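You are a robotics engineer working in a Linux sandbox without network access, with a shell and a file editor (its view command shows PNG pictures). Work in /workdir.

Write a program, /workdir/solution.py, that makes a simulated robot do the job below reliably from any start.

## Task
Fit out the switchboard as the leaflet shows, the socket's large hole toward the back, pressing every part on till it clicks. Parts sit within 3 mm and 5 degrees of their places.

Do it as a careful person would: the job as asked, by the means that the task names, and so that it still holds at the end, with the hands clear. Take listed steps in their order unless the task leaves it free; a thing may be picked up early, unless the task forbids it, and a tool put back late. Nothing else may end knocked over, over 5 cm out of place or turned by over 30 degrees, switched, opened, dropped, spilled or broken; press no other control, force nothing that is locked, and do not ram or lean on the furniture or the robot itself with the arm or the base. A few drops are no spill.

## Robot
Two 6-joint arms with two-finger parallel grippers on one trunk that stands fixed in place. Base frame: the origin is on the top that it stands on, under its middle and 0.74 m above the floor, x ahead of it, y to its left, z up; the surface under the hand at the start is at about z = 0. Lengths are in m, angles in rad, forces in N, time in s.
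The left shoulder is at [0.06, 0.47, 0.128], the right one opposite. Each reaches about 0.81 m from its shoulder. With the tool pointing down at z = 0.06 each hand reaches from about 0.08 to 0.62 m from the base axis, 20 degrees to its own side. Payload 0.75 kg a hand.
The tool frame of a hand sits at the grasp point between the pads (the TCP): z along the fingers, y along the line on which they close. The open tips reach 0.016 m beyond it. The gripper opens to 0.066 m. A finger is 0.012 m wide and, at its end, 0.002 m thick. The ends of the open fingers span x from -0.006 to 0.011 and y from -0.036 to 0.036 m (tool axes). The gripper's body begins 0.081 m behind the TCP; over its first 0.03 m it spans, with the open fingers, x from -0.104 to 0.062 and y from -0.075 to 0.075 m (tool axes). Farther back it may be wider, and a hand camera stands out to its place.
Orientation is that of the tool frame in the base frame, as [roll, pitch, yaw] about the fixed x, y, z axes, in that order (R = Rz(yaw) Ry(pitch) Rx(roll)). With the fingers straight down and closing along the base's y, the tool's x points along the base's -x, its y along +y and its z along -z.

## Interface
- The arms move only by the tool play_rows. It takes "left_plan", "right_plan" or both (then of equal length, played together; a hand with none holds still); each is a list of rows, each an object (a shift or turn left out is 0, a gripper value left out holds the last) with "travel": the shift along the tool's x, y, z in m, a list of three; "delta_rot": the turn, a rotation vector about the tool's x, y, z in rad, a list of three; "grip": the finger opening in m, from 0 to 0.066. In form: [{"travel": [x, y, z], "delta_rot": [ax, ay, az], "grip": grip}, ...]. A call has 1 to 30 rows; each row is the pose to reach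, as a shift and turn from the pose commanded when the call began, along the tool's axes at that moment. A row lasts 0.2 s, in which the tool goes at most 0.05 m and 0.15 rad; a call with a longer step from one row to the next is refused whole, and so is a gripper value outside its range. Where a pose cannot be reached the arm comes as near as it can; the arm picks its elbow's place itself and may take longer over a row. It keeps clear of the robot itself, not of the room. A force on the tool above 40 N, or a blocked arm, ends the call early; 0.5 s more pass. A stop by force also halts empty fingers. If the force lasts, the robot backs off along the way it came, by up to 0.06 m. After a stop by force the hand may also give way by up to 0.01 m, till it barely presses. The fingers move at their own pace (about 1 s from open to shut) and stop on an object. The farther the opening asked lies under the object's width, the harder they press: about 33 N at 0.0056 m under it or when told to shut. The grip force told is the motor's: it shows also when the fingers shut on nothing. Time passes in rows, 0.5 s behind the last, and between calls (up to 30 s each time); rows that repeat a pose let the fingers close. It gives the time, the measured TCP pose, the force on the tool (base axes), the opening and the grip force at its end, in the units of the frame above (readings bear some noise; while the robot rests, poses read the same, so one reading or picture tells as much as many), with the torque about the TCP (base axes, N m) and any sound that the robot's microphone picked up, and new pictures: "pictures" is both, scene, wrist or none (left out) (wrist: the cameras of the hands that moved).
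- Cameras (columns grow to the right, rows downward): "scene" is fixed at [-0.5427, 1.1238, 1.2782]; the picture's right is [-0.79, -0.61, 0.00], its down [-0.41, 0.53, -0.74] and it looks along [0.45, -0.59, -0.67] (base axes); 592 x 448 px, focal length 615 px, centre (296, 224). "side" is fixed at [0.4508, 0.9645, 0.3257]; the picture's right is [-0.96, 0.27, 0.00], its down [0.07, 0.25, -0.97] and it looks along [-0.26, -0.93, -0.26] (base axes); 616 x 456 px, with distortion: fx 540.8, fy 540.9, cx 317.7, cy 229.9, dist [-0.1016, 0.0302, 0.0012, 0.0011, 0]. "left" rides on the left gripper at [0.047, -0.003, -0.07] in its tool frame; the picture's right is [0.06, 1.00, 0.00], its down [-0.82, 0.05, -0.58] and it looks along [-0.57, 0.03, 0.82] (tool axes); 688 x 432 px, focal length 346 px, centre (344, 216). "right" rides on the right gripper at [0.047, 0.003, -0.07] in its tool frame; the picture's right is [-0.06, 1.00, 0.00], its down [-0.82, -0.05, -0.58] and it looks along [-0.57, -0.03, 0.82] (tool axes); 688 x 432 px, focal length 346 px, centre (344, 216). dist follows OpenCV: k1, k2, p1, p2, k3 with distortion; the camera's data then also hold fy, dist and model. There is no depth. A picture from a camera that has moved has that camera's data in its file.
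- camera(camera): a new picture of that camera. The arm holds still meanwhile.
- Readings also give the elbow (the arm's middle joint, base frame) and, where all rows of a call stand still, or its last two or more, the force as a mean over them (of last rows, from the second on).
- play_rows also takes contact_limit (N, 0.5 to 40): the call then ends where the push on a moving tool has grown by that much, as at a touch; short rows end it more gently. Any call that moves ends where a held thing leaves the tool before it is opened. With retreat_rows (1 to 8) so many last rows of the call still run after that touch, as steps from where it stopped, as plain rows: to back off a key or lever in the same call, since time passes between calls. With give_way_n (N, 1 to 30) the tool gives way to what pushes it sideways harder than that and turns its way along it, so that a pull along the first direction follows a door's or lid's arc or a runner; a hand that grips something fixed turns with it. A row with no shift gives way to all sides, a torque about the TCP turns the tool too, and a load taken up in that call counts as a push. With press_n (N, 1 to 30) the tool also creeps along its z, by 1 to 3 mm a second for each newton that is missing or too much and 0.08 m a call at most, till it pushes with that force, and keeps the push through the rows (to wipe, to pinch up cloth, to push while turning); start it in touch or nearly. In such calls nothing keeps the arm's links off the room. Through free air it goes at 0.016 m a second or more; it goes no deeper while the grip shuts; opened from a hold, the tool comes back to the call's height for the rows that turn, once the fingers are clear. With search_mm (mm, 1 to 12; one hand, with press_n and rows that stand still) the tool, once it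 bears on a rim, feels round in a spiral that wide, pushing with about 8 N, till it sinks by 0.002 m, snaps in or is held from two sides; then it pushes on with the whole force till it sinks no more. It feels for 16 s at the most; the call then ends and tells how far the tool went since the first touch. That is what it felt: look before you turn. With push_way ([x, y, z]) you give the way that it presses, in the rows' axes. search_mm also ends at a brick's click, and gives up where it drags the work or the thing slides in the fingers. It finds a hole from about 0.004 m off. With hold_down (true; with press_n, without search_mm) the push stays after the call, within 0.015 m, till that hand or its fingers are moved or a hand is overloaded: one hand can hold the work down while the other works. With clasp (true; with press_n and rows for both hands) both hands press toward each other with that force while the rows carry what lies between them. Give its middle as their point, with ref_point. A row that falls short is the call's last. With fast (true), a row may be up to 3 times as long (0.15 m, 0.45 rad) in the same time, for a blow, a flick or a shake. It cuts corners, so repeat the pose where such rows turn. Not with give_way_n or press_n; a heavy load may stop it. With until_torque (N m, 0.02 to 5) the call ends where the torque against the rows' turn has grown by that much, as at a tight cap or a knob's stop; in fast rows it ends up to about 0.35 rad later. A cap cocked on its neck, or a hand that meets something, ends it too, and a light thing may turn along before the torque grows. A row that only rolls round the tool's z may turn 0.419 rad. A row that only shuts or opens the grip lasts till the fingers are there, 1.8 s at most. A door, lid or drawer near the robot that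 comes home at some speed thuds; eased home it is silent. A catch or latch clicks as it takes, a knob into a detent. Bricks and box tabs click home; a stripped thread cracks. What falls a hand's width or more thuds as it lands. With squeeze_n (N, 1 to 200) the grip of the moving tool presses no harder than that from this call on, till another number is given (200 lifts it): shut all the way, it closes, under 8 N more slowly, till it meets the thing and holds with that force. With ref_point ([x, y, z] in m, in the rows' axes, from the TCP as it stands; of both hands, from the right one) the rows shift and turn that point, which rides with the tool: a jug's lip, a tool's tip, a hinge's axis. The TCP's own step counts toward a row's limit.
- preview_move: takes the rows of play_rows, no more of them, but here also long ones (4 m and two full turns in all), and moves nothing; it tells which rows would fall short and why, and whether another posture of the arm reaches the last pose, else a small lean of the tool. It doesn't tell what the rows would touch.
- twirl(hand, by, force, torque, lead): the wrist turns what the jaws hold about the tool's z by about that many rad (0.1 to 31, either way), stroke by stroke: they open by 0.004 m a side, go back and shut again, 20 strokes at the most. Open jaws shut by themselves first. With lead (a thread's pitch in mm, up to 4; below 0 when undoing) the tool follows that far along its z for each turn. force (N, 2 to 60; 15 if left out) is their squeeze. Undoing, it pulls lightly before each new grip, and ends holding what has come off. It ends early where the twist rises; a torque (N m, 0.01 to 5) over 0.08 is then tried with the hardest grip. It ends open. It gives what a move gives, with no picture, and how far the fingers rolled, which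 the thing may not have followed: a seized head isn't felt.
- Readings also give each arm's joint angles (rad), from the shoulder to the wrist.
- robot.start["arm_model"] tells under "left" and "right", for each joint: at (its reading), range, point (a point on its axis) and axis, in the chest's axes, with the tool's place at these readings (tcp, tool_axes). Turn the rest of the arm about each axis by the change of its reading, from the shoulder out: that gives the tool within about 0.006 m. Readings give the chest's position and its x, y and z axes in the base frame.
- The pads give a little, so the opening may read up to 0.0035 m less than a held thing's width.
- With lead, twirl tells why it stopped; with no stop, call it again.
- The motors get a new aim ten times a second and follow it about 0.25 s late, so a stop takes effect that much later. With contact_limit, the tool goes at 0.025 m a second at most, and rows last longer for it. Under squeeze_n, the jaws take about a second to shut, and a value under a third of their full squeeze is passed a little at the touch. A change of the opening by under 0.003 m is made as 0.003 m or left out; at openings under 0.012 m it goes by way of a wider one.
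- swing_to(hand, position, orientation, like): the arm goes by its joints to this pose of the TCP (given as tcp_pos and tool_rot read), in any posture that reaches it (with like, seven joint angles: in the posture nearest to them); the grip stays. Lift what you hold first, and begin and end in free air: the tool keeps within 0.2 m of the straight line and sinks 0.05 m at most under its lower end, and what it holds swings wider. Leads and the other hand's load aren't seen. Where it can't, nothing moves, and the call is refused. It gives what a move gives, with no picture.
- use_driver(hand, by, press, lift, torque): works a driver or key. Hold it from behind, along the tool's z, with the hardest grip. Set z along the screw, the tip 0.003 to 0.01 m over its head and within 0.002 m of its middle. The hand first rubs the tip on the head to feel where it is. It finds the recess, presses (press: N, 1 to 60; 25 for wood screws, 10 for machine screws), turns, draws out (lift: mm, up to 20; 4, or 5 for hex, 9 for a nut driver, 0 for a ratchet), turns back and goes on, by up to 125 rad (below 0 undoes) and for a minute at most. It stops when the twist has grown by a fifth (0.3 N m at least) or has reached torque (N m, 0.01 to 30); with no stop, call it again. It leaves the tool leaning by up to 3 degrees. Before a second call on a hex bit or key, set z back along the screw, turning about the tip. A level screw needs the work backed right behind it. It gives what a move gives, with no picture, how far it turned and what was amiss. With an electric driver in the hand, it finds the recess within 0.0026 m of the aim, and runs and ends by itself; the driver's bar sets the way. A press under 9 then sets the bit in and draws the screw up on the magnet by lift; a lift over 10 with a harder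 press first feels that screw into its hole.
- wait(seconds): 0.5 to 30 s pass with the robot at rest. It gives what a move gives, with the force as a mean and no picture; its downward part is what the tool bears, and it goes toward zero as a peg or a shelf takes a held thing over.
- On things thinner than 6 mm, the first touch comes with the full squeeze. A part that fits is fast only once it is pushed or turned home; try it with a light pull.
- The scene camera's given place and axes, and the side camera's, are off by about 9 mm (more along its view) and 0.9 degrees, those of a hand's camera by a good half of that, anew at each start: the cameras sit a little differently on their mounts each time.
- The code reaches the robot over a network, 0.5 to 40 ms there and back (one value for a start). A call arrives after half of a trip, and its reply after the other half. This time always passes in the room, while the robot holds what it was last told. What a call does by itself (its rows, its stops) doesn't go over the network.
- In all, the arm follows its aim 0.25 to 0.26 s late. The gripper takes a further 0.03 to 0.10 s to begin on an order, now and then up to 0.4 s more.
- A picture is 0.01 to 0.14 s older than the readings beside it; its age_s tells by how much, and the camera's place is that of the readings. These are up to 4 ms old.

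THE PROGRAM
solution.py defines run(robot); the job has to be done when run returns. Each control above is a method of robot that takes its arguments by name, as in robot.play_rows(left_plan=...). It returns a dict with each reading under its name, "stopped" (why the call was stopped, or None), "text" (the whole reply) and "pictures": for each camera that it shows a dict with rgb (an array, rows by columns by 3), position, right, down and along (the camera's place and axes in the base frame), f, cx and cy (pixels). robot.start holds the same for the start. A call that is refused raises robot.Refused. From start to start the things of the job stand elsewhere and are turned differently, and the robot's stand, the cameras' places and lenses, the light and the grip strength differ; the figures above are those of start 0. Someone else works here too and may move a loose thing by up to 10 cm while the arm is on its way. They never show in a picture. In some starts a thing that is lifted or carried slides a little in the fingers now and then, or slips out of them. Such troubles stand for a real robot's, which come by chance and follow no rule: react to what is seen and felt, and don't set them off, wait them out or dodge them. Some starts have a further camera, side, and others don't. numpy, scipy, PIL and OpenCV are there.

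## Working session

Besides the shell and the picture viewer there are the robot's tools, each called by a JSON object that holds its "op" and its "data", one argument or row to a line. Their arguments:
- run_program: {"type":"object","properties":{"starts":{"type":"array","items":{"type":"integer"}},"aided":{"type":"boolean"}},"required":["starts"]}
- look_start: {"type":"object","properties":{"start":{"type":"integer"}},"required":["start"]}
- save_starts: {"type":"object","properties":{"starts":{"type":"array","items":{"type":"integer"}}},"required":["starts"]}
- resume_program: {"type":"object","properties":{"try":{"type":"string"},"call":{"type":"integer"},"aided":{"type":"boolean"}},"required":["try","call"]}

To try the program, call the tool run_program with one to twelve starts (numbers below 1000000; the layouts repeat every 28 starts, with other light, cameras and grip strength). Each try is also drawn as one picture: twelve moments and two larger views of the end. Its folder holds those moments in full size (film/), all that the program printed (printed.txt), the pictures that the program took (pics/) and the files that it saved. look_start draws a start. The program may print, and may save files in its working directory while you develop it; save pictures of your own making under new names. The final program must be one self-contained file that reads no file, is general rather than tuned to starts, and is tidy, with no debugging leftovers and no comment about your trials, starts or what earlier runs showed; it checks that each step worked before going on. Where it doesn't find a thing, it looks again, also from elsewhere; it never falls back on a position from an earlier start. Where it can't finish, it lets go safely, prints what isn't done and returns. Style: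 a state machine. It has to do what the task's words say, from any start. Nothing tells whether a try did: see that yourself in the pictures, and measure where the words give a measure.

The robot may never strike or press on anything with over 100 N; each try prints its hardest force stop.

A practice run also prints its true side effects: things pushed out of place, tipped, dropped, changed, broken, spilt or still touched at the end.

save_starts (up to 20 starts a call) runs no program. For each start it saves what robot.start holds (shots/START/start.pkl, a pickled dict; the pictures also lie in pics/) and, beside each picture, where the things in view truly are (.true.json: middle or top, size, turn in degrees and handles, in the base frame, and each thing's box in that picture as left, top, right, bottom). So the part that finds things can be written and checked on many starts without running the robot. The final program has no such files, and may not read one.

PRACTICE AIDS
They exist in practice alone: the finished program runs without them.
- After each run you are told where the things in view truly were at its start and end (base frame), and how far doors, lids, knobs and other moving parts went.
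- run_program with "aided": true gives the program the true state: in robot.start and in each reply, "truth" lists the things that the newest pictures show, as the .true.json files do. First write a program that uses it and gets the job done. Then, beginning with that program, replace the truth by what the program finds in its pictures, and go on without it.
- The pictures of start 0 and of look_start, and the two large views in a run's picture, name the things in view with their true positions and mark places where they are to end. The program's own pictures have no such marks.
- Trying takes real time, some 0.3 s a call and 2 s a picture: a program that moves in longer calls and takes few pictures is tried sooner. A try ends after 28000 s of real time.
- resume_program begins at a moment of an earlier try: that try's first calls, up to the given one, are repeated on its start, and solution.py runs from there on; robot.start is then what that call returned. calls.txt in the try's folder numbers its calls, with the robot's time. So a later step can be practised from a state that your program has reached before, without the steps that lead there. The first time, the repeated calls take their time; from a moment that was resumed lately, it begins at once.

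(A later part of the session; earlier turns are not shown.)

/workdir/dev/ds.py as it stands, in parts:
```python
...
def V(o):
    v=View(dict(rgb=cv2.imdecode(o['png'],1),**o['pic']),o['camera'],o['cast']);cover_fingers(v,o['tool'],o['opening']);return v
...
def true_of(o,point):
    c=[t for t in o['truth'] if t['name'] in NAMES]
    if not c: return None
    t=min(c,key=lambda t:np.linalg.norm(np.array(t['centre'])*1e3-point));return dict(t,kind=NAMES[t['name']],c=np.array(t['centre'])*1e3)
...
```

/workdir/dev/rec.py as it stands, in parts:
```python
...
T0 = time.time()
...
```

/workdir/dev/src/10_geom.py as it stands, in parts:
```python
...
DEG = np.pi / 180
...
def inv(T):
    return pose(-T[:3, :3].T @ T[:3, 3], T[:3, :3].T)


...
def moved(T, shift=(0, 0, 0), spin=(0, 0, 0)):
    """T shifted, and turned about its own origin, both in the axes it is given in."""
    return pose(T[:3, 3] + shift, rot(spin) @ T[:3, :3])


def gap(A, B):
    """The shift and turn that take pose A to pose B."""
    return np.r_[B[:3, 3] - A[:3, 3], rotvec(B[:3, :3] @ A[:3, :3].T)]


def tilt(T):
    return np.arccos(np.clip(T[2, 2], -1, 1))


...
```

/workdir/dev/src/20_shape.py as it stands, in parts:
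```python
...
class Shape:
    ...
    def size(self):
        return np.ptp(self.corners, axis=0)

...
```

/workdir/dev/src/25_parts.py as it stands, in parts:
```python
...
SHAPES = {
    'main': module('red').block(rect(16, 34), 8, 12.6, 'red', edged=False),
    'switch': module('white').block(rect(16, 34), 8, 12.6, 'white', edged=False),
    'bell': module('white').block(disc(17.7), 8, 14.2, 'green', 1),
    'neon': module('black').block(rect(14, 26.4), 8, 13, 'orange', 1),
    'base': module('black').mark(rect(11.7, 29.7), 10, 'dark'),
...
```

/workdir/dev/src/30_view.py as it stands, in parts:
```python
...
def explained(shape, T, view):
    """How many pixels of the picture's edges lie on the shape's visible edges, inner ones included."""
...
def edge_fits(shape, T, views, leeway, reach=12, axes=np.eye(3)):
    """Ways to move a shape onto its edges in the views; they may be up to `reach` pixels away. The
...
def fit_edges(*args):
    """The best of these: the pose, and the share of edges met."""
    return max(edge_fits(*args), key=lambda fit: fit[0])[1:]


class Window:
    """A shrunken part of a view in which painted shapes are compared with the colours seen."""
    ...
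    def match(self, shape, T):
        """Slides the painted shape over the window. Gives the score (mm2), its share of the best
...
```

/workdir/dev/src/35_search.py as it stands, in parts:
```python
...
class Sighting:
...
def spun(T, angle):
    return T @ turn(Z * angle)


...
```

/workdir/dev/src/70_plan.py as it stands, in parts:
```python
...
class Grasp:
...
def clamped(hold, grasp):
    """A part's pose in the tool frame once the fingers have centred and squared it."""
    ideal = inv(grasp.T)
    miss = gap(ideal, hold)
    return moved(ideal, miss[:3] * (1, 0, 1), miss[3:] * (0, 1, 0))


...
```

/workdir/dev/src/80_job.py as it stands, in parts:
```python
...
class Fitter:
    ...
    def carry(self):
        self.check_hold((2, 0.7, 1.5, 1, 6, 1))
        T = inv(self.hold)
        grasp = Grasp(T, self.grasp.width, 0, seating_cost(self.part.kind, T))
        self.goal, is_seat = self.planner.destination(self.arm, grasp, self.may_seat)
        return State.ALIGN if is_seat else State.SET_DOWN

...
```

```bash
cd /workdir/dev; cat >> src/35_search.py <<'E'


def find_held(view, shape, T, axes, doubt):
    """A part in the fingers: its pose, and the share of its edges met. It can slide and turn only
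    between the pads, and is taken to be within some mm (doubt) of T unless it clearly isn't."""
    def merit(fit):
        change = np.linalg.norm(gap(T, fit[1]) * (1, 1, 1, 40, 40, 40)) / doubt
        return explained(shape, fit[1], view) * fit[2] * (1 + 0.3 / (1 + change ** 4))

    starts = [moved(T, spin=axes[:, 1] * pitch * DEG) for pitch in (0, -12, 12)]
    return max((fit for start in starts for fit in edge_fits(shape, start, [view], (2, 0.4, 1.5, 0.25, 4, 0.25), 14, axes)),
               key=merit)[1:]


def recognise(view, kind, T):
    """Of the parts of this size and their turns, the one whose colours suit the view best."""
    window = Window(view, carry(T, SHAPES[kind].middle), 45, 1.5, 1)
    ways = [(other, spun(T, k * np.pi / 2)) for other in SHAPES if (SHAPES[other].size[:2] == SHAPES[kind].size[:2]).all()
            for k in range(4 if other == 'socket' else 1)]
    return ways, [window.match(SHAPES[other], pose)[0] for other, pose in ways]
E
cat > q18.py <<'E'
from ds import *
D=pickle.load(open('/tmp/d18.pkl','rb'));U=np.array([1,1,1,57.3,57.3,57.3])
D=[o for o in D if o['role'].startswith('hold')];pickle.dump(D,open('/tmp/hold18.pkl','wb'))
for o in D:
    s=o['s'];k=s['part']['kind'];S=SHAPES[k]
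    if o['role']=='hold_CARRY':
        H=clamped(s['f']['hold'],Grasp(**s['grasp']));T0=o['tool']@H;t=true_of(o,carry(T0,S.middle));v=V(o);t0=time.time()
        T,met=find_held(v,S,T0,o['tool'][:3,:3],4);t1=time.time()
        W,sc=recognise(v,k,T) if k not in('frame','knob','carrier') else ([],[])
        print(o['run'][4:],o['call'],k.ljust(9),t and t['kind'],np.round(gap(H,inv(o['tool'])@T)*U,1),'met %.2f tilt %.0f/%s lean %.0f'%(met,tilt(T)/DEG,t and t['tilt'],np.arccos(-H[2,2])/DEG),' '.join('%s %.0f'%(w[0][:3],x) for w,x in zip(W,sc)),'%.1fs'%(t1-t0))
E
python3 q18.py
```

```text
start2 76 main      main [-0.1  0.   0.1  0.  -0.4 -0. ] met 0.95 tilt 0/0 lean 0 mai 657 swi -614 bel -635 neo -617 bas -620 0.2s
start2 145 base      base [ 0.3 -0.  -0.6  0.1 -0.4 -0.1] met 0.94 tilt 1/0 lean 7 mai -569 swi -569 bel -602 neo 201 bas 890 0.3s
start2 175 neon      neon [-0.7  0.  -0.9  0.1  0.2 -0.2] met 0.96 tilt 0/0 lean 0 mai -503 swi -560 bel -585 neo 568 bas 298 0.2s
start2 206 switch    switch [-0.3 -0.  -0.6  0.1 -0.5 -0.1] met 0.99 tilt 1/0 lean 0 mai -479 swi 826 bel 405 neo -309 bas -304 0.2s
start2 235 regulator regulator [-0.4  0.1 -0.4 -0.2 -0.3  0. ] met 0.89 tilt 1/0 lean 0 reg 1225 soc -324 soc -397 soc -310 soc -402 0.3s
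start2 270 socket    socket [-0.3  0.2 -1.3 -0.2 -0.6  0.1] met 0.77 tilt 1/0 lean 0 reg -1344 soc 380 soc 137 soc 185 soc 159 0.3s
start2 287 socket    socket [-0.4  0.2 -0.3 -0.2 -0.7  0.2] met 0.81 tilt 1/0 lean 0 reg -1335 soc 1640 soc 1358 soc 1373 soc 1347 0.3s
start2 314 switch    switch [-0.7 -0.   0.3  0.   1.3 -0. ] met 0.81 tilt 85/84 lean 90 mai -230 swi 1124 bel 738 neo -166 bas -123 0.2s
start2 331 switch    switch [ 0.2 -0.  -0.5 -0.1 -0.6  0.2] met 0.95 tilt 81/84 lean 45 mai -83 swi 872 bel 688 neo -27 bas 42 0.3s
start2 350 switch    switch [-0.3  0.  -0.9  0.  -0.7 -0.1] met 0.98 tilt 0/0 lean 0 mai -537 swi 933 bel 413 neo -319 bas -246 0.2s
start2 378 switch    switch [-0.9 -0.1  0.3  0.  -0.6 -0.1] met 0.97 tilt 1/0 lean 0 mai -543 swi 855 bel 422 neo -453 bas -460 0.2s
start2 431 switch    switch [-0.8 -0.  -0.6  0.  -0.6 -0. ] met 0.99 tilt 1/0 lean 0 mai -466 swi 838 bel 367 neo -225 bas -199 0.2s
start2 464 bell      bell [ 0.3  0.1 -0.1 -0.1 -2.7  0.2] met 0.94 tilt 83/84 lean 90 mai 582 swi 990 bel 1017 neo 644 bas 614 0.2s
start2 482 bell      bell [-1.3 -0.1 -0.  -0.1 -1.3  0.1] met 0.97 tilt 85/84 lean 38 mai -638 swi -121 bel 304 neo -347 bas -287 0.3s
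start2 502 bell      bell [-0.3  0.  -0.4 -0.  -0.6  0.1] met 0.99 tilt 1/0 lean 0 mai -522 swi 414 bel 815 neo -359 bas -311 0.2s
start2 575 knob      knob [-1.   0.  -1.8  0.   1.1  0. ] met 1.00 tilt 1/0 lean 8  0.2s
start2 604 carrier   carrier [ 0.1 -0.1 -1.  -0.  -1.2  0. ] met 0.98 tilt 1/0 lean 0  0.2s
start2 633 frame     frame [-0.4 -0.1  0.1  0.1 -0.1  0.1] met 0.93 tilt 0/0 lean 0  0.4s
start2 667 frame     frame [-0.7  0.   0.1  0.   0.2 -0.2] met 0.91 tilt 0/0 lean 0  0.4s
start4 76 main      main [ 1.5 -0.   0.5  0.1 -5.8 -0.3] met 0.90 tilt 3/0 lean 0 mai 228 swi -715 bel -715 neo -707 bas -708 0.2s
start4 95 main      main [-0.9  0.  -0.9 -0.  -6.   0. ] met 0.89 tilt 5/5 lean 1 mai 779 swi -693 bel -693 neo -642 bas -683 0.2s
start4 112 main      main [-0.7  0.3 -1.6 -0.2 15.6  0.4] met 0.87 tilt 2/0 lean 0 mai 1018 swi -458 bel -490 neo -419 bas -439 0.2s
start4 137 main      main [ 0.1 -0.6 -0.1  0.3 11.6 -0.5] met 0.90 tilt 3/0 lean 0 mai 873 swi -528 bel -549 neo -522 bas -538 0.2s
start4 156 main      main [ -1.9   0.1  -1.    0.1 -22.2  -0.2] met 0.55 tilt 22/11 lean 14 mai 320 swi -735 bel -737 neo -591 bas -532 0.2s
start4 162 main      main [-1.9  0.5 -2.3  0.  -1.  -0.2] met 0.32 tilt 7/1 lean 15 mai 717 swi -418 bel -428 neo -302 bas -339 0.2s
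start4 168 main      main [-2.6  0.5 -2.5  0.   1.9 -0.2] met 0.31 tilt 8/1 lean 11 mai 678 swi -429 bel -440 neo -335 bas -369 0.2s
start4 174 main      main [-0.3  0.1 -0.9  0.  13.  -0. ] met 0.34 tilt 15/1 lean 12 mai 743 swi -290 bel -288 neo -271 bas -295 0.2s
start4 179 main      main [-0.5  0.2 -0.5 -0.  12.   0. ] met 0.32 tilt 14/2 lean 10 mai 606 swi -333 bel -333 neo -294 bas -321 0.2s
start4 185 main      main [-0.9  0.3 -1.3  0.  12.1 -0.1] met 0.33 tilt 15/3 lean 10 mai 768 swi -344 bel -341 neo -327 bas -353 0.2s
start4 191 main      main [-1.3  0.3 -1.7  0.  13.3 -0.1] met 0.40 tilt 16/4 lean 9 mai 746 swi -347 bel -337 neo -332 bas -364 0.2s
start4 196 main      main [-1.1  0.3 -1.2  0.  12.3 -0.1] met 0.32 tilt 14/2 lean 10 mai 647 swi -341 bel -338 neo -325 bas -353 0.2s
start4 201 main      main [-0.7  0.1 -0.9  0.  13.2 -0.1] met 0.33 tilt 15/1 lean 11 mai 731 swi -317 bel -313 neo -298 bas -320 0.2s
start4 206 main      main [-0.8  0.1 -0.1 -0.  12.8 -0. ] met 0.35 tilt 15/2 lean 11 mai 695 swi -321 bel -316 neo -304 bas -334 0.2s
start8 87 main      main [-0.8 -0.1  0.2  0.   1.6  0.1] met 0.97 tilt 1/0 lean 0 mai 595 swi -678 bel -693 neo -687 bas -698 0.3s
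start8 116 base      base [-0.1 -0.  -1.4 -0.  -0.3  0. ] met 0.79 tilt 0/0 lean 8 mai -716 swi -701 bel -735 neo 116 bas 979 0.3s
start8 204 neon      neon [-0.4 -0.  -0.1  0.1  0.9 -0.1] met 0.95 tilt 0/0 lean 0 mai -616 swi -633 bel -657 neo 449 bas 277 0.2s
start8 242 switch    switch [ 0.3 -0.1 -1.1  0.1 -1.2 -0.3] met 0.99 tilt 72/74 lean 52 mai 87 swi 1026 bel 844 neo 136 bas 216 0.3s
start8 307 switch    switch [-0.6 -0.  -0.1  0.  -1.1 -0. ] met 0.97 tilt 84/84 lean 45 mai -678 swi 588 bel 169 neo -417 bas -315 0.2s
start8 341 switch    switch [ 0.1 -0.2  0.2  0.   8.8 -0. ] met 0.98 tilt 0/0 lean 7 mai -626 swi 1113 bel 555 neo -542 bas -542 0.3s
start8 366 switch    switch [ 0.8  0.1 -1.5 -0.   0.7  0.1] met 0.83 tilt 1/0 lean 2 mai -597 swi 1003 bel 460 neo -491 bas -493 0.2s
start8 395 switch    switch [-0.5  0.2 -0.3  0.   2.1 -0.5] met 0.84 tilt 81/82 lean 45 mai -47 swi 940 bel 746 neo 13 bas 126 0.3s
start8 434 switch    switch [ 2.3 -0.1 -0.9  0.1 -2.5 -0.3] met 0.94 tilt 5/0 lean 0 mai -694 swi 1083 bel 497 neo -495 bas -487 0.3s
start8 461 switch    switch [-0.9  0.1 -0.6  0.2  1.  -0.7] met 0.82 tilt 1/3 lean 0 mai -620 swi 788 bel 242 neo -177 bas -124 0.2s
start21 76 main      main [ 0.2 -0.  -0.8  0.2 -0.2 -0.1] met 0.95 tilt 81/84 lean 52 mai 549 swi -274 bel -288 neo -206 bas -235 0.2s
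start21 95 main      main [ 1.   0.2 -1.1 -0.1 13.8  0.2] met 0.98 tilt 1/0 lean 0 mai 1063 swi -492 bel -507 neo -471 bas -483 0.2s
start21 129 base      base [-0.4 -0.  -0.8  0.1 -0.4 -0.2] met 0.93 tilt 1/0 lean 8 mai -641 swi -583 bel -621 neo 156 bas 948 0.3s
start21 194 neon      neon [-0.6  0.  -0.7 -0.   0.1 -0.1] met 0.97 tilt 0/0 lean 0 mai -542 swi -599 bel -604 neo 524 bas 307 0.2s
start21 231 switch    switch [-0.3 -0.1  0.7  0.   3.6 -0.1] met 0.99 tilt 1/0 lean 0 mai -539 swi 1074 bel 564 neo -370 bas -360 0.2s
start15 76 main      main [ 1.   0.  -1.  -0.1 -1.6  0.2] met 1.00 tilt 84/84 lean 105 mai 1002 swi 646 bel 641 neo 636 bas 636 0.2s
start15 95 main      main [-1.   0.  -0.3 -0.   0.7 -0. ] met 0.99 tilt 82/84 lean 45 mai 728 swi -704 bel -704 neo -701 bas -711 0.2s
start15 114 main      main [-0.6 -0.2 -0.4  0.3 -0.6 -0.6] met 0.71 tilt 9/0 lean 0 mai 1014 swi -645 bel -661 neo -623 bas -642 0.2s
start15 131 main      main [ 1.1 -0.2  0.2 -0.   7.5  0. ] met 0.38 tilt 7/17 lean 0 mai 810 swi -578 bel -584 neo -356 bas -401 0.2s
start15 148 main      main [-0.1  0.1 -0.1 -0.   0.2 -0. ] met 0.98 tilt 0/0 lean 0 mai 553 swi -609 bel -613 neo -596 bas -598 0.2s
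start15 177 base      base [-0.5 -0.  -1.2  0.1 -0.5 -0.1] met 0.93 tilt 1/0 lean 8 mai -598 swi -620 bel -648 neo 193 bas 951 0.2s
start15 251 neon      neon [-0.9  0.  -1.1 -0.1  0.   0.1] met 0.98 tilt 0/0 lean 0 mai -479 swi -513 bel -534 neo 541 bas 316 0.2s
start15 292 switch    switch [-0.5  0.   0.1 -0.   6.4  0. ] met 0.98 tilt 1/0 lean 0 mai -441 swi 1126 bel 638 neo -261 bas -246 0.2s
start15 323 regulator regulator [ -3.2  -0.1  -1.2   0.6 -16.7  -0.5] met 0.71 tilt 17/18 lean 23 reg 1658 soc -638 soc -684 soc -638 soc -685 0.3s
start15 342 regulator regulator [-0.3 -0.  -0.8  0.  -1.   0.1] met 0.84 tilt 1/0 lean 0 reg 1199 soc -326 soc -354 soc -332 soc -369 0.3s
start15 372 socket    socket [-0.9  0.1 -0.5 -0.1 -0.5  0.2] met 0.87 tilt 1/0 lean 0 reg -1190 soc 1521 soc 1225 soc 1289 soc 1248 0.3s
start15 405 switch    switch [-0.3 -0.3 -0.3  0.  -1.2 -0. ] met 0.91 tilt 104/104 lean 90 mai 236 swi 984 bel 939 neo 294 bas 296 0.2s
start15 422 switch    switch [ 0.1  0.3  0.   0.   0.5 -0.1] met 0.98 tilt 82/84 lean 45 mai 41 swi 975 bel 767 neo 85 bas 159 0.2s
start15 486 switch    switch [-0.5 -0.1  0.   0.1 13.5 -0.2] met 0.54 tilt 40/0 lean 15 mai -758 swi -162 bel -502 neo 31 bas 513 0.2s
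start15 512 switch    switch [ -2.2  -0.1  -0.6   0.1 -11.5  -0.3] met 0.66 tilt 9/41 lean 6 mai -649 swi 69 bel -229 neo -77 bas 447 0.2s
start15 529 switch    switch [ 1.6 -0.1  0.8  0.3 -0.6 -0.6] met 0.72 tilt 10/0 lean 0 mai -581 swi 1161 bel 624 neo -400 bas -362 0.2s
start15 589 switch    switch [ 1.9  0.4  1.4  0.  -6.6 -0.1] met 0.37 tilt 8/15 lean 1 mai -668 swi 796 bel 221 neo -253 bas -245 0.2s
start15 606 switch    switch [ -4.7  -0.   -0.3  -0.1 -14.6   0.2] met 0.43 tilt 54/0 lean 8 mai -717 swi 833 bel 332 neo -474 bas -460 0.2s
start15 690 switch    switch [ 0.1  0.1 -0.3 -0.2 -0.1  0.4] met 0.88 tilt 1/91 lean 18 mai -697 swi 306 bel 50 neo -396 bas -160 0.2s
start15 707 switch    switch [ 0.3 -0.  -1.8  0.  -1.9 -0. ] met 0.99 tilt 79/84 lean 52 mai -130 swi 699 bel 546 neo -98 bas -32 0.2s
start15 741 switch    switch [-1.   0.   1.1  0.2 -3.4 -0.3] met 0.91 tilt 62/0 lean 15 mai -724 swi -306 bel -493 neo 10 bas 625 0.2s
start15 780 switch    switch [ -1.7   0.   -0.8   0.1 -22.2  -0.2] met 0.83 tilt 21/38 lean 3 mai -649 swi 102 bel -217 neo -325 bas -88 0.2s
start15 799 switch    switch [-0.3  0.  -0.2 -0.   1.8  0.2] met 0.96 tilt 85/84 lean 82 mai 398 swi 876 bel 854 neo 458 bas 466 0.2s
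start15 816 switch    switch [ 0.  -0.  -0.4  0.   0.1  0. ] met 0.99 tilt 81/84 lean 45 mai -486 swi 432 bel 267 neo -456 bas -387 0.2s
start15 834 switch    switch [-0.6 -0.1 -0.8  0.1 -0.5 -0.1] met 0.98 tilt 1/0 lean 0 mai -524 swi 1001 bel 499 neo -392 bas -371 0.2s
start15 887 switch    switch [-0.3 -0.1  0.2  0.2 -8.7 -0.3] met 0.59 tilt 59/0 lean 8 mai -693 swi -154 bel -406 neo -39 bas 518 0.2s
start15 972 switch    switch [ 3.5  0.1  0.7  0.1  2.2 -0.3] met 0.54 tilt 3/11 lean 11 mai -792 swi 36 bel -232 neo -581 bas -265 0.2s
start15 1001 switch    switch [-0.2 -0.   0.3  0.   1.6 -0.1] met 0.97 tilt 113/111 lean 113 mai 801 swi 1101 bel 1101 neo 843 bas 843 0.2s
start15 1019 switch    switch [ 0.7 -0.1 -0.9  0.  -0.5 -0.1] met 0.97 tilt 81/84 lean 45 mai -36 swi 919 bel 736 neo 13 bas 82 0.2s
start15 1059 switch    switch [-0.5 -0.  -0.7 -0.1 -0.6  0.2] met 0.99 tilt 1/0 lean 0 mai -561 swi 1013 bel 505 neo -341 bas -266 0.2s
start15 1116 switch    switch [-2.8  0.  -2.5 -0.   3.3  0. ] met 0.30 tilt 61/0 lean 22 mai -685 swi -18 bel -342 neo -94 bas 398 0.2s
start15 1201 switch    switch [-1.8 -1.5  0.1  0.1  0.5 -0.4] met 0.52 tilt 3/36 lean 6 mai -809 swi -4 bel -191 neo -494 bas -117 0.3s
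start15 1230 switch    switch [ 0.1  0.1 -1.4  0.  -0.3 -0.2] met 0.91 tilt 83/84 lean 90 mai 233 swi 1084 bel 1051 neo 348 bas 344 0.2s
start15 1247 switch    switch [-0.1  0.  -0.7 -0.  -0.4 -0.1] met 0.92 tilt 82/84 lean 45 mai -55 swi 899 bel 711 neo -6 bas 58 0.2s
start15 1265 switch    switch [-1.9 -0.  -1.1  0.1  9.4 -0.3] met 0.70 tilt 50/0 lean 7 mai -554 swi -229 bel -476 neo 246 bas 803 0.2s
start15 1293 switch    switch [-0.6  0.1  0.   0.1  2.4 -0.2] met 0.65 tilt 1/67 lean 17 mai -628 swi 107 bel -196 neo -94 bas 335 0.2s
start15 1310 switch    switch [-0.5 -0.  -0.9 -0.   2.6 -0. ] met 0.98 tilt 86/84 lean 82 mai 499 swi 937 bel 917 neo 695 bas 705 0.2s
start15 1330 switch    switch [-0.1 -0.3  0.7 -0.   0.4  0. ] met 0.98 tilt 83/84 lean 45 mai -42 swi 873 bel 656 neo -4 bas 59 0.2s
start15 1414 switch    switch [ 1.   0.1  0.6  0.3 -7.8 -0.6] met 0.73 tilt 54/0 lean 8 mai -666 swi -81 bel -370 neo -60 bas 405 0.2s
start15 1498 switch    switch [ 3.4 -0.   1.3  0.1  2.1 -0.5] met 0.49 tilt 3/59 lean 7 mai -863 swi 82 bel -270 neo -626 bas -386 0.2s
start15 1516 switch    switch [-0.4  0.   0.6 -0.1 -5.2  0.1] met 0.95 tilt 92/84 lean 90 mai -166 swi 1130 bel 764 neo -122 bas -83 0.2s
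start15 1534 switch    switch [-1.4 -0.   1.3 -0.  -5.8 -0. ] met 0.98 tilt 89/84 lean 38 mai -640 swi 548 bel 73 neo -233 bas -121 0.2s
start1 77 main      main [-1.3 -0.4  0.8  0.1  0.3  0. ] met 0.84 tilt 65/64 lean 22 mai 760 swi -732 bel -732 neo -719 bas -723 0.2s
start1 108 base      base [ 0.6 -0.  -1.4  0.1 -0.  -0.1] met 0.88 tilt 1/0 lean 8 mai -650 swi -654 bel -686 neo 183 bas 965 0.3s
start1 139 neon      neon [-0.7  0.  -1.1  0.1 -0.5 -0. ] met 0.97 tilt 1/0 lean 0 mai -484 swi -503 bel -540 neo 565 bas 328 0.2s
start1 188 switch    switch [ 1.   0.  -0.1  0.  -0.3  0. ] met 0.97 tilt 81/84 lean 52 mai -7 swi 917 bel 736 neo 35 bas 124 0.2s
start1 257 switch    switch [-0.7 -0.1  0.3 -0.  -0.4  0.1] met 0.97 tilt 0/0 lean 7 mai -642 swi 979 bel 431 neo -491 bas -483 0.2s
start1 289 regulator regulator [-0.  -0.1 -1.  -0.1  0.4  0.1] met 0.73 tilt 1/0 lean 8 reg 1676 soc -239 soc -243 soc -194 soc -238 0.3s
start1 319 socket    socket [-0.   0.2 -1.2 -0.2 -0.6  0.2] met 0.88 tilt 1/0 lean 0 reg -1251 soc 1166 soc 903 soc 946 soc 917 0.3s
start1 346 switch    switch [-2.  -0.1 -0.6  0.3 12.8 -0.5] met 0.98 tilt 103/103 lean 83 mai 689 swi 1124 bel 1116 neo 733 bas 733 0.2s
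start1 363 switch    switch [-0.1 -0.1 -1.4  0.  -1.4 -0. ] met 0.96 tilt 81/84 lean 45 mai 34 swi 962 bel 775 neo 93 bas 173 0.2s
start1 382 switch    switch [-0.3  0.   0.3 -0.4 -0.2  0.8] met 0.62 tilt 8/0 lean 0 mai -561 swi 961 bel 442 neo -318 bas -256 0.2s
start1 425 switch    switch [ 0.6  0.  -0.7  0.1 -1.2 -0.1] met 0.95 tilt 72/72 lean 22 mai -648 swi 772 bel 228 neo -250 bas -168 0.2s
start10 76 main      main [-0.9  0.   0.5 -0.1 -3.9  0.2] met 0.88 tilt 91/84 lean 90 mai 898 swi -217 bel -228 neo -204 bas -199 0.2s
start10 94 main      main [-0.7  0.   0.1 -0.   1.2  0.1] met 0.95 tilt 84/84 lean 45 mai 904 swi -86 bel -99 neo -40 bas -40 0.2s
start10 113 main      main [-0.2  0.1  0.1 -0.3 -0.3  0.8] met 0.69 tilt 10/0 lean 0 mai 601 swi -674 bel -681 neo -652 bas -656 0.2s
start10 131 main      main [ 0.6 -0.2  1.  -0.   1.8  0.1] met 0.32 tilt 1/16 lean 0 mai 548 swi -670 bel -671 neo -490 bas -520 0.2s
start10 148 main      main [-0.2  0.3 -1.2 -0.1  3.7  0.3] met 0.89 tilt 2/0 lean 0 mai 747 swi -658 bel -661 neo -645 bas -655 0.2s
start10 177 base      base [ 1.2 -0.  -1.2  0.1 -0.6 -0.2] met 0.62 tilt 0/0 lean 7 mai -728 swi -767 bel -768 neo 164 bas 941 0.3s
start10 201 base      base [ 2.2  0.  -4.7  0.   4.2 -0.1] met 0.88 tilt 6/6 lean 16 mai -632 swi -622 bel -637 neo 87 bas 956 0.3s
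start10 220 base      base [ 0.4  0.  -2.3  0.  -0.4  0. ] met 0.89 tilt 1/0 lean 0 mai -682 swi -731 bel -742 neo 144 bas 852 0.2s
start10 248 neon      neon [-0.5  0.  -0.5 -0.  -0.2  0. ] met 0.94 tilt 0/0 lean 0 mai -535 swi -619 bel -622 neo 472 bas 257 0.2s
start10 285 switch    switch [-0.2 -0.3  0.7 -0.1  2.4  0.3] met 0.98 tilt 1/0 lean 0 mai -547 swi 973 bel 481 neo -356 bas -327 0.2s
start10 319 regulator regulator [-0.3 -0.  -0.2  0.   0.6 -0.3] met 0.71 tilt 1/0 lean 15 reg 1015 soc -823 soc -847 soc -778 soc -826 0.3s
start10 352 socket    socket [-1.   0.1  0.1  0.  -1.1 -0.1] met 0.80 tilt 1/0 lean 0 reg -1293 soc 825 soc 592 soc 631 soc 620 0.3s
start10 385 switch    switch [ 0.1 -0.1  0.2  0.2 -0.9 -0.5] met 0.97 tilt 81/84 lean 52 mai 24 swi 940 bel 784 neo 77 bas 164 0.2s
start10 415 switch    switch [-0.6 -0.   0.3  0.1 -0.6 -0.2] met 0.96 tilt 1/0 lean 0 mai -568 swi 929 bel 441 neo -488 bas -487 0.2s
start10 490 switch    switch [ 0.9  0.5  0.4  0.  -1.9 -0.1] met 0.88 tilt 91/90 lean 90 mai 271 swi 874 bel 837 neo 457 bas 455 0.2s
start10 507 switch    switch [-0.3  0.  -2.  -0.   0.3 -0.1] met 0.94 tilt 82/84 lean 45 mai -85 swi 992 bel 746 neo -40 bas 51 0.2s
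```

```bash
cd /workdir/dev; python3 - <<'E'
s=open('src/35_search.py').read();i=s.index('def find_held')
s=s[:i]+'''def askew(change, axes):
    """Whether a turn is one that parallel pads, closing along the second of these axes, would not allow."""
    return np.linalg.norm(np.cross(change[3:], axes[:, 1])) > 4 * DEG


def find_held(view, shape, T, axes, doubt):
    """A part in the fingers: its pose, and the share of its edges met. It is taken to be within some
    mm (doubt) of T, and square to the pads, unless it clearly isn't."""
    def merit(fit):
        change = np.linalg.norm(gap(T, fit[1]) * (1, 1, 1, 40, 40, 40)) / doubt
        return explained(shape, fit[1], view) * fit[2] * (1 + 0.3 / (1 + change ** 4))

    starts = [moved(T, spin=axes[:, 1] * pitch * DEG) for pitch in (0, -12, 12)]
    fits = [fit for start in starts for fit in edge_fits(shape, start, [view], (2, 0.4, 1.5, 0.25, 4, 0.25), 14, axes)]
    fits += [fit for fit in edge_fits(shape, T, [view], (3, 2, 3, 8, 8, 8), 20, axes) if askew(gap(T, fit[1]), axes)]
    return max(fits, key=merit)[1:]


def recognise(view, kind, T):
    """Which of the parts of this size, and which way round, the view shows at T; None if it shows none."""
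    window = Window(view, carry(T, SHAPES[kind].middle), SHAPES[kind].size.max(), 1.5, 1)
    ways = [(other, spun(T, k * np.pi / 2)) for other in SHAPES if (SHAPES[other].size[:2] == SHAPES[kind].size[:2]).all()
            for k in range(4 if other == 'socket' else 1)]
    return max((Sighting(other, place, *window.match(SHAPES[other], place)[:2]) for other, place in ways),
               key=lambda part: part.score + 100 * (part.kind == kind))
'''
open('src/35_search.py','w').write(s)
E
cat > q18.py <<'E'
from ds import *
D=pickle.load(open('/tmp/hold18.pkl','rb'));U=np.array([1,1,1,57.3,57.3,57.3])
for o in D:
    s=o['s'];k=s['part']['kind'];S=SHAPES[k]
    if o['role']=='hold_CARRY' and not(o['run'].endswith('t4') and o['call']>150 or '15' in o['run'] and o['call']>760):
        H=clamped(s['f']['hold'],Grasp(**s['grasp']));T0=o['tool']@H;t=true_of(o,carry(T0,S.middle));v=V(o);t0=time.time()
        T,met=find_held(v,S,T0,o['tool'][:3,:3],4);t1=time.time();p=recognise(v,k,T);a=askew(gap(T0,T),o['tool'][:3,:3])
        if a or p.share<.5 or met<.8 or p.kind!=k or abs(tilt(T)/DEG-t['tilt'])>2.5: print(o['run'][4:],o['call'],k.ljust(9),t and t['kind'],np.round(gap(H,inv(o['tool'])@T)*U,1),'met %.2f tilt %.0f/%s lean %.0f'%(met,tilt(T)/DEG,t and t['tilt'],np.arccos(-H[2,2])/DEG),p.kind,'%.2f'%p.share,'ASKEW'*int(a))
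E
python3 q18.py
```

```text
start2 76 main      main [-0.1  0.   0.1  0.  -0.4 -0. ] met 0.95 tilt 0/0 lean 0 main 0.43 
start2 175 neon      neon [-0.7  0.  -0.9  0.1  0.2 -0.2] met 0.96 tilt 0/0 lean 0 neon 0.37 
start2 270 socket    socket [-0.3  0.2 -1.3 -0.2 -0.6  0.1] met 0.77 tilt 1/0 lean 0 socket 0.14 
start2 331 switch    switch [ 0.2 -0.  -0.5 -0.1 -0.6  0.2] met 0.95 tilt 81/84 lean 45 switch 0.57 
start2 482 bell      bell [-1.3 -0.1 -0.  -0.1 -1.3  0.1] met 0.97 tilt 85/84 lean 38 bell 0.24 
start2 604 carrier   carrier [ 0.1 -0.1 -1.  -0.  -1.2  0. ] met 0.98 tilt 1/0 lean 0 carrier 0.38 
start2 633 frame     frame [-0.4 -0.1  0.1  0.1 -0.1  0.1] met 0.93 tilt 0/0 lean 0 frame 0.19 
start2 667 frame     frame [-0.7  0.   0.1  0.   0.2 -0.2] met 0.91 tilt 0/0 lean 0 frame 0.07 
start4 76 main      main [ 1.5 -0.   0.5  0.1 -5.8 -0.3] met 0.90 tilt 3/0 lean 0 main 0.16 
start4 137 main      main [ 0.1 -0.6 -0.1  0.3 11.6 -0.5] met 0.90 tilt 3/0 lean 0 main 0.57 
start8 87 main      main [-0.8 -0.1  0.2  0.   1.6  0.1] met 0.97 tilt 1/0 lean 0 main 0.40 
start8 116 base      base [-0.1 -0.  -1.4 -0.  -0.3  0. ] met 0.79 tilt 0/0 lean 8 base 0.68 
start8 204 neon      neon [-0.4 -0.  -0.1  0.1  0.9 -0.1] met 0.95 tilt 0/0 lean 0 neon 0.30 
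start8 307 switch    switch [-0.6 -0.  -0.1  0.  -1.1 -0. ] met 0.97 tilt 84/84 lean 45 switch 0.41 
start8 434 switch    switch [ 2.3 -0.1 -0.9  0.1 -2.5 -0.3] met 0.94 tilt 5/0 lean 0 switch 0.75 
start21 76 main      main [ 0.2 -0.  -0.8  0.2 -0.2 -0.1] met 0.95 tilt 81/84 lean 52 main 0.36 
start21 194 neon      neon [-0.6  0.  -0.7 -0.   0.1 -0.1] met 0.97 tilt 0/0 lean 0 neon 0.36 
start15 114 main      main [-0.6 -0.2 -0.4  0.3 -0.6 -0.6] met 0.71 tilt 9/0 lean 0 main 0.70 
start15 131 main      main [-1.8 -2.  -0.2 13.5  1.3 -2.3] met 0.88 tilt 12/17 lean 0 main 0.67 ASKEW
start15 148 main      main [-0.1  0.1 -0.1 -0.   0.2 -0. ] met 0.98 tilt 0/0 lean 0 main 0.38 
start15 251 neon      neon [-0.9  0.  -1.1 -0.1  0.   0.1] met 0.98 tilt 0/0 lean 0 neon 0.37 
start15 323 regulator regulator [ -3.2  -0.1  -1.2   0.6 -16.7  -0.5] met 0.71 tilt 17/18 lean 23 regulator 0.70 
start15 486 switch    switch [-0.8 -0.  -1.3 -3.6 -1.3 -3.9] met 0.66 tilt 55/0 lean 15 base 0.46 ASKEW
start15 512 switch    switch [ -2.2  -0.1  -0.6   0.1 -11.5  -0.3] met 0.66 tilt 9/41 lean 6 base 0.34 
start15 529 switch    switch [ 2.7 -0.9 -2.1 11.  -1.3  2.4] met 0.99 tilt 1/0 lean 0 switch 0.76 ASKEW
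start15 589 switch    switch [-0.3 -0.8 -1.6  5.7  5.1 -5.8] met 0.82 tilt 5/15 lean 1 switch 0.74 ASKEW
start15 606 switch    switch [ -3.8  -0.7  -2.7   7.7 -10.5   5.9] met 0.83 tilt 50/0 lean 8 switch 0.64 ASKEW
start15 690 switch    switch [ 0.1  0.1 -0.3 -0.2 -0.1  0.4] met 0.88 tilt 1/91 lean 18 switch 0.23 
start15 707 switch    switch [ 0.3 -0.  -1.8  0.  -1.9 -0. ] met 0.99 tilt 79/84 lean 52 switch 0.48 
start15 741 switch    switch [-1.   0.   1.1  0.2 -3.4 -0.3] met 0.91 tilt 62/0 lean 15 base 0.48 
start1 139 neon      neon [-0.7  0.  -1.1  0.1 -0.5 -0. ] met 0.97 tilt 1/0 lean 0 neon 0.38 
start1 188 switch    switch [ 1.   0.  -0.1  0.  -0.3  0. ] met 0.97 tilt 81/84 lean 52 switch 0.60 
start1 289 regulator regulator [-0.  -0.1 -1.  -0.1  0.4  0.1] met 0.73 tilt 1/0 lean 8 regulator 0.70 
start1 319 socket    socket [-0.   0.2 -1.2 -0.2 -0.6  0.2] met 0.88 tilt 1/0 lean 0 socket 0.45 
start1 363 switch    switch [-0.1 -0.1 -1.4  0.  -1.4 -0. ] met 0.96 tilt 81/84 lean 45 switch 0.63 
start1 382 switch    switch [ 0.1  0.9 -0.5 -9.1 -0.5 -1.7] met 0.98 tilt 1/0 lean 0 switch 0.65 ASKEW
start10 76 main      main [-0.9  0.   0.5 -0.1 -3.9  0.2] met 0.88 tilt 91/84 lean 90 main 0.59 
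start10 113 main      main [ 0.3  1.4 -1.4 -9.1 -0.4 -1.1] met 0.91 tilt 2/0 lean 0 main 0.41 ASKEW
start10 131 main      main [-0.5 -0.3 -0.5 -2.1  2.2  5.9] met 0.73 tilt 2/16 lean 0 main 0.44 ASKEW
start10 177 base      base [ 1.2 -0.  -1.2  0.1 -0.6 -0.2] met 0.62 tilt 0/0 lean 7 base 0.67 
start10 248 neon      neon [-0.5  0.  -0.5 -0.  -0.2  0. ] met 0.94 tilt 0/0 lean 0 neon 0.33 
start10 319 regulator regulator [-0.3 -0.  -0.2  0.   0.6 -0.3] met 0.71 tilt 1/0 lean 15 regulator 0.41 
start10 352 socket    socket [-1.   0.1  0.1  0.  -1.1 -0.1] met 0.80 tilt 1/0 lean 0 socket 0.32 
start10 385 switch    switch [ 0.1 -0.1  0.2  0.2 -0.9 -0.5] met 0.97 tilt 81/84 lean 52 switch 0.62 
```

```bash
cd /workdir/runs; grep -h "seated" 01[678]*/notes.txt | sed -E 's/.*seated \[(.*)\] ([0-9.]+) \| true ([a-z]+).*/\2 \3 \1/' | sort | head -12; echo; grep -h "second look" 01[678]*/notes.txt | awk '{print $NF}' | sort | awk '{printf "%s ", $1}'; echo; grep -h "   box \[" 01[678]*/notes.txt | awk '{print $NF}' | grep -v "]" | sort | awk '{printf "%s ", $1}' | cut -c1-400
```

```text
0.71 switch  0.1  0.  -1.7 -0.1  0.   0.2
0.81 switch -0.1  2.  -0.2 -0.2  0.1 -0. 
0.85 socket -0.1 -0.1 -0.4  0.2  0.3 -0.2
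0.88 regulator -0.   0.2 -0.7  0.2 -0.1 -0.1
0.88 socket -0.1  0.  -0.3  0.2  0.3 -0. 
0.89 base  0.3  0.4 -0.9  0.7  0.3 -0.1
0.90 frame  0.1 -0.2 -0.1  0.7 -0.4 -0.3
0.90 regulator  0.   0.1 -0.1  1.4 -0.4 -0.1
0.90 regulator  0.  -0.1  0.1 -0.4 -0.2 -0. 
0.90 socket -0.1  0.1 -0.2  0.1  0.3  0.1
0.90 socket -0.1 -0.1 -0.6  0.1  0.1 -0. 
0.90 switch  0.4  0.8 -0.3 -0.2  0.1  0.5

0.03 0.20 0.21 0.21 0.21 0.24 0.25 0.39 0.44 0.48 0.51 0.52 0.57 0.66 0.67 0.69 0.70 0.71 0.74 0.75 0.75 0.75 0.80 0.80 0.80 0.82 0.84 0.85 0.85 0.86 0.87 0.87 0.87 0.87 0.87 0.88 0.88 0.88 0.88 0.89 0.89 0.90 0.90 0.91 0.91 0.91 0.91 0.91 0.92 0.92 0.92 0.92 0.92 0.92 0.92 0.93 0.93 0.93 0.93 0.94 0.94 0.94 0.94 0.94 0.94 0.94 0.94 0.95 0.95 0.95 0.95 0.95 0.95 0.96 0.96 0.96 0.96 0.96 0.96 0.96 0.97 0.97 0.97 0.97 0.97 0.97 0.97 0.97 0.97 0.97 0.97 0.98 0.98 0.98 0.98 0.98 0.99 0.99 0.99 0.99 0.99 
0.75 0.77 0.77 0.77 0.77 0.78 0.78 0.78 0.78 0.78 0.78 0.78 0.78 0.78 0.79 0.79 0.79 0.79 0.79 0.79 0.79 0.79 0.80 0.80 0.80 0.80 0.80 0.80 0.80 0.80 0.81 0.81 0.81 0.81 0.82 0.82 0.82 0.82 0.82 0.82 0.82 0.82 0.82 0.82 0.82 0.82 0.82 0.82 0.82 0.82 0.82 0.82 0.82 0.83 0.83 0.83 0.83 0.83 0.83 0.83 0.83 0.83 0.83 0.83 0.83 0.83 0.83 0.83 0.83 0.84 0.84 0.84 0.84 0.84 0.84 0.84 0.84 0.84 0.84 0.84 
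```

```bash
cd /workdir/dev; cat > q19.py <<'E'
from ds import *
D=pickle.load(open('/tmp/d18.pkl','rb'));U=np.array([1,1,1,57.3,57.3,57.3]);R=[]
for o in D:
    if o['role']!='second': continue
    s=o['s'];k=s['part']['kind'];S=SHAPES[k];T0=s['part']['T'];level=tilt(T0)<1.5*DEG;v=V(o)
    T,met=fit_edges(S,T0,[v],(3,3,2,*[.5 if level else 3]*2,.1 if k=='knob' else 3));t=true_of(o,carry(T,S.middle))
    R.append((met,o['run'][4:],o['call'],k,t and t['kind'],round(tilt(T)/DEG),t and t['tilt'],t and np.round(t['c']-carry(T,S.middle))))
for r in sorted(R,key=lambda r:r[0]):
    if r[0]<.8 or abs(r[5]-r[6])>4: print('%.2f'%r[0],*r[1:])
print(len(R))
E
python3 q19.py
```

```text
0.03 start1 165 switch switch 2 0 [ 40. -24.   0.]
0.20 start8 421 switch switch 64 0 [-3.  3.  5.]
0.21 start4 124 main main 85 0 [ 7.  9. -1.]
0.21 start1 245 switch switch 45 0 [-10.   0.   2.]
0.21 start8 326 switch switch 42 0 [ 1. -2.  1.]
0.24 start10 273 switch switch 54 0 [-6.  1.  4.]
0.25 start8 319 switch switch 46 0 [-4.  4.  3.]
0.39 start15 600 switch switch 39 0 [-0.  1. -1.]
0.44 start15 1408 switch switch 46 0 [ 0. -1.  2.]
0.48 start15 735 switch switch 59 0 [2. 2. 3.]
0.51 start15 1110 switch switch 64 0 [1. 7. 6.]
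0.52 start15 881 switch switch 50 0 [0. 4. 6.]
0.57 start15 480 switch switch 53 0 [-2.  8.  9.]
0.66 start8 71 main main 56 0 [-8. -0. 11.]
0.67 start1 340 switch switch 90 103 [-5. -0. -1.]
0.69 start15 793 switch switch 83 84 [ 3.  0. -1.]
0.70 start15 336 regulator regulator 0 0 [2. 1. 1.]
0.71 start15 1259 switch switch 60 0 [ 2. 10. 10.]
0.74 start21 123 base base 0 0 [-6.  2.  1.]
0.75 start10 214 base base 0 0 [-6. -1.  2.]
0.75 start10 70 main main 87 84 [-6. -2. -0.]
0.75 start2 661 frame frame 0 0 [7. 0. 1.]
0.80 start4 106 main main 17 0 [-4.  4.  0.]
0.82 start4 131 main main 13 0 [-3.  1. -0.]
0.87 start10 107 main main 10 0 [-4. -2.  1.]
0.88 start15 108 main main 9 0 [2. 2. 2.]
0.88 start21 89 main main 15 0 [-9.  4. -0.]
0.89 start4 70 main main 6 0 [-2.  4.  1.]
0.90 start10 142 main main 5 0 [-5. -1. -0.]
0.92 start15 523 switch switch 10 0 [ 2. -1.  2.]
0.93 start1 376 switch switch 9 0 [-6. -0.  1.]
0.95 start8 332 switch switch 9 0 [-0.  1. -1.]
0.97 start8 428 switch switch 6 0 [-0. -1.  1.]
0.98 start15 286 switch switch 8 0 [ 2. -0. -1.]
0.99 start21 224 switch switch 5 0 [-6.  2. -1.]
101
```

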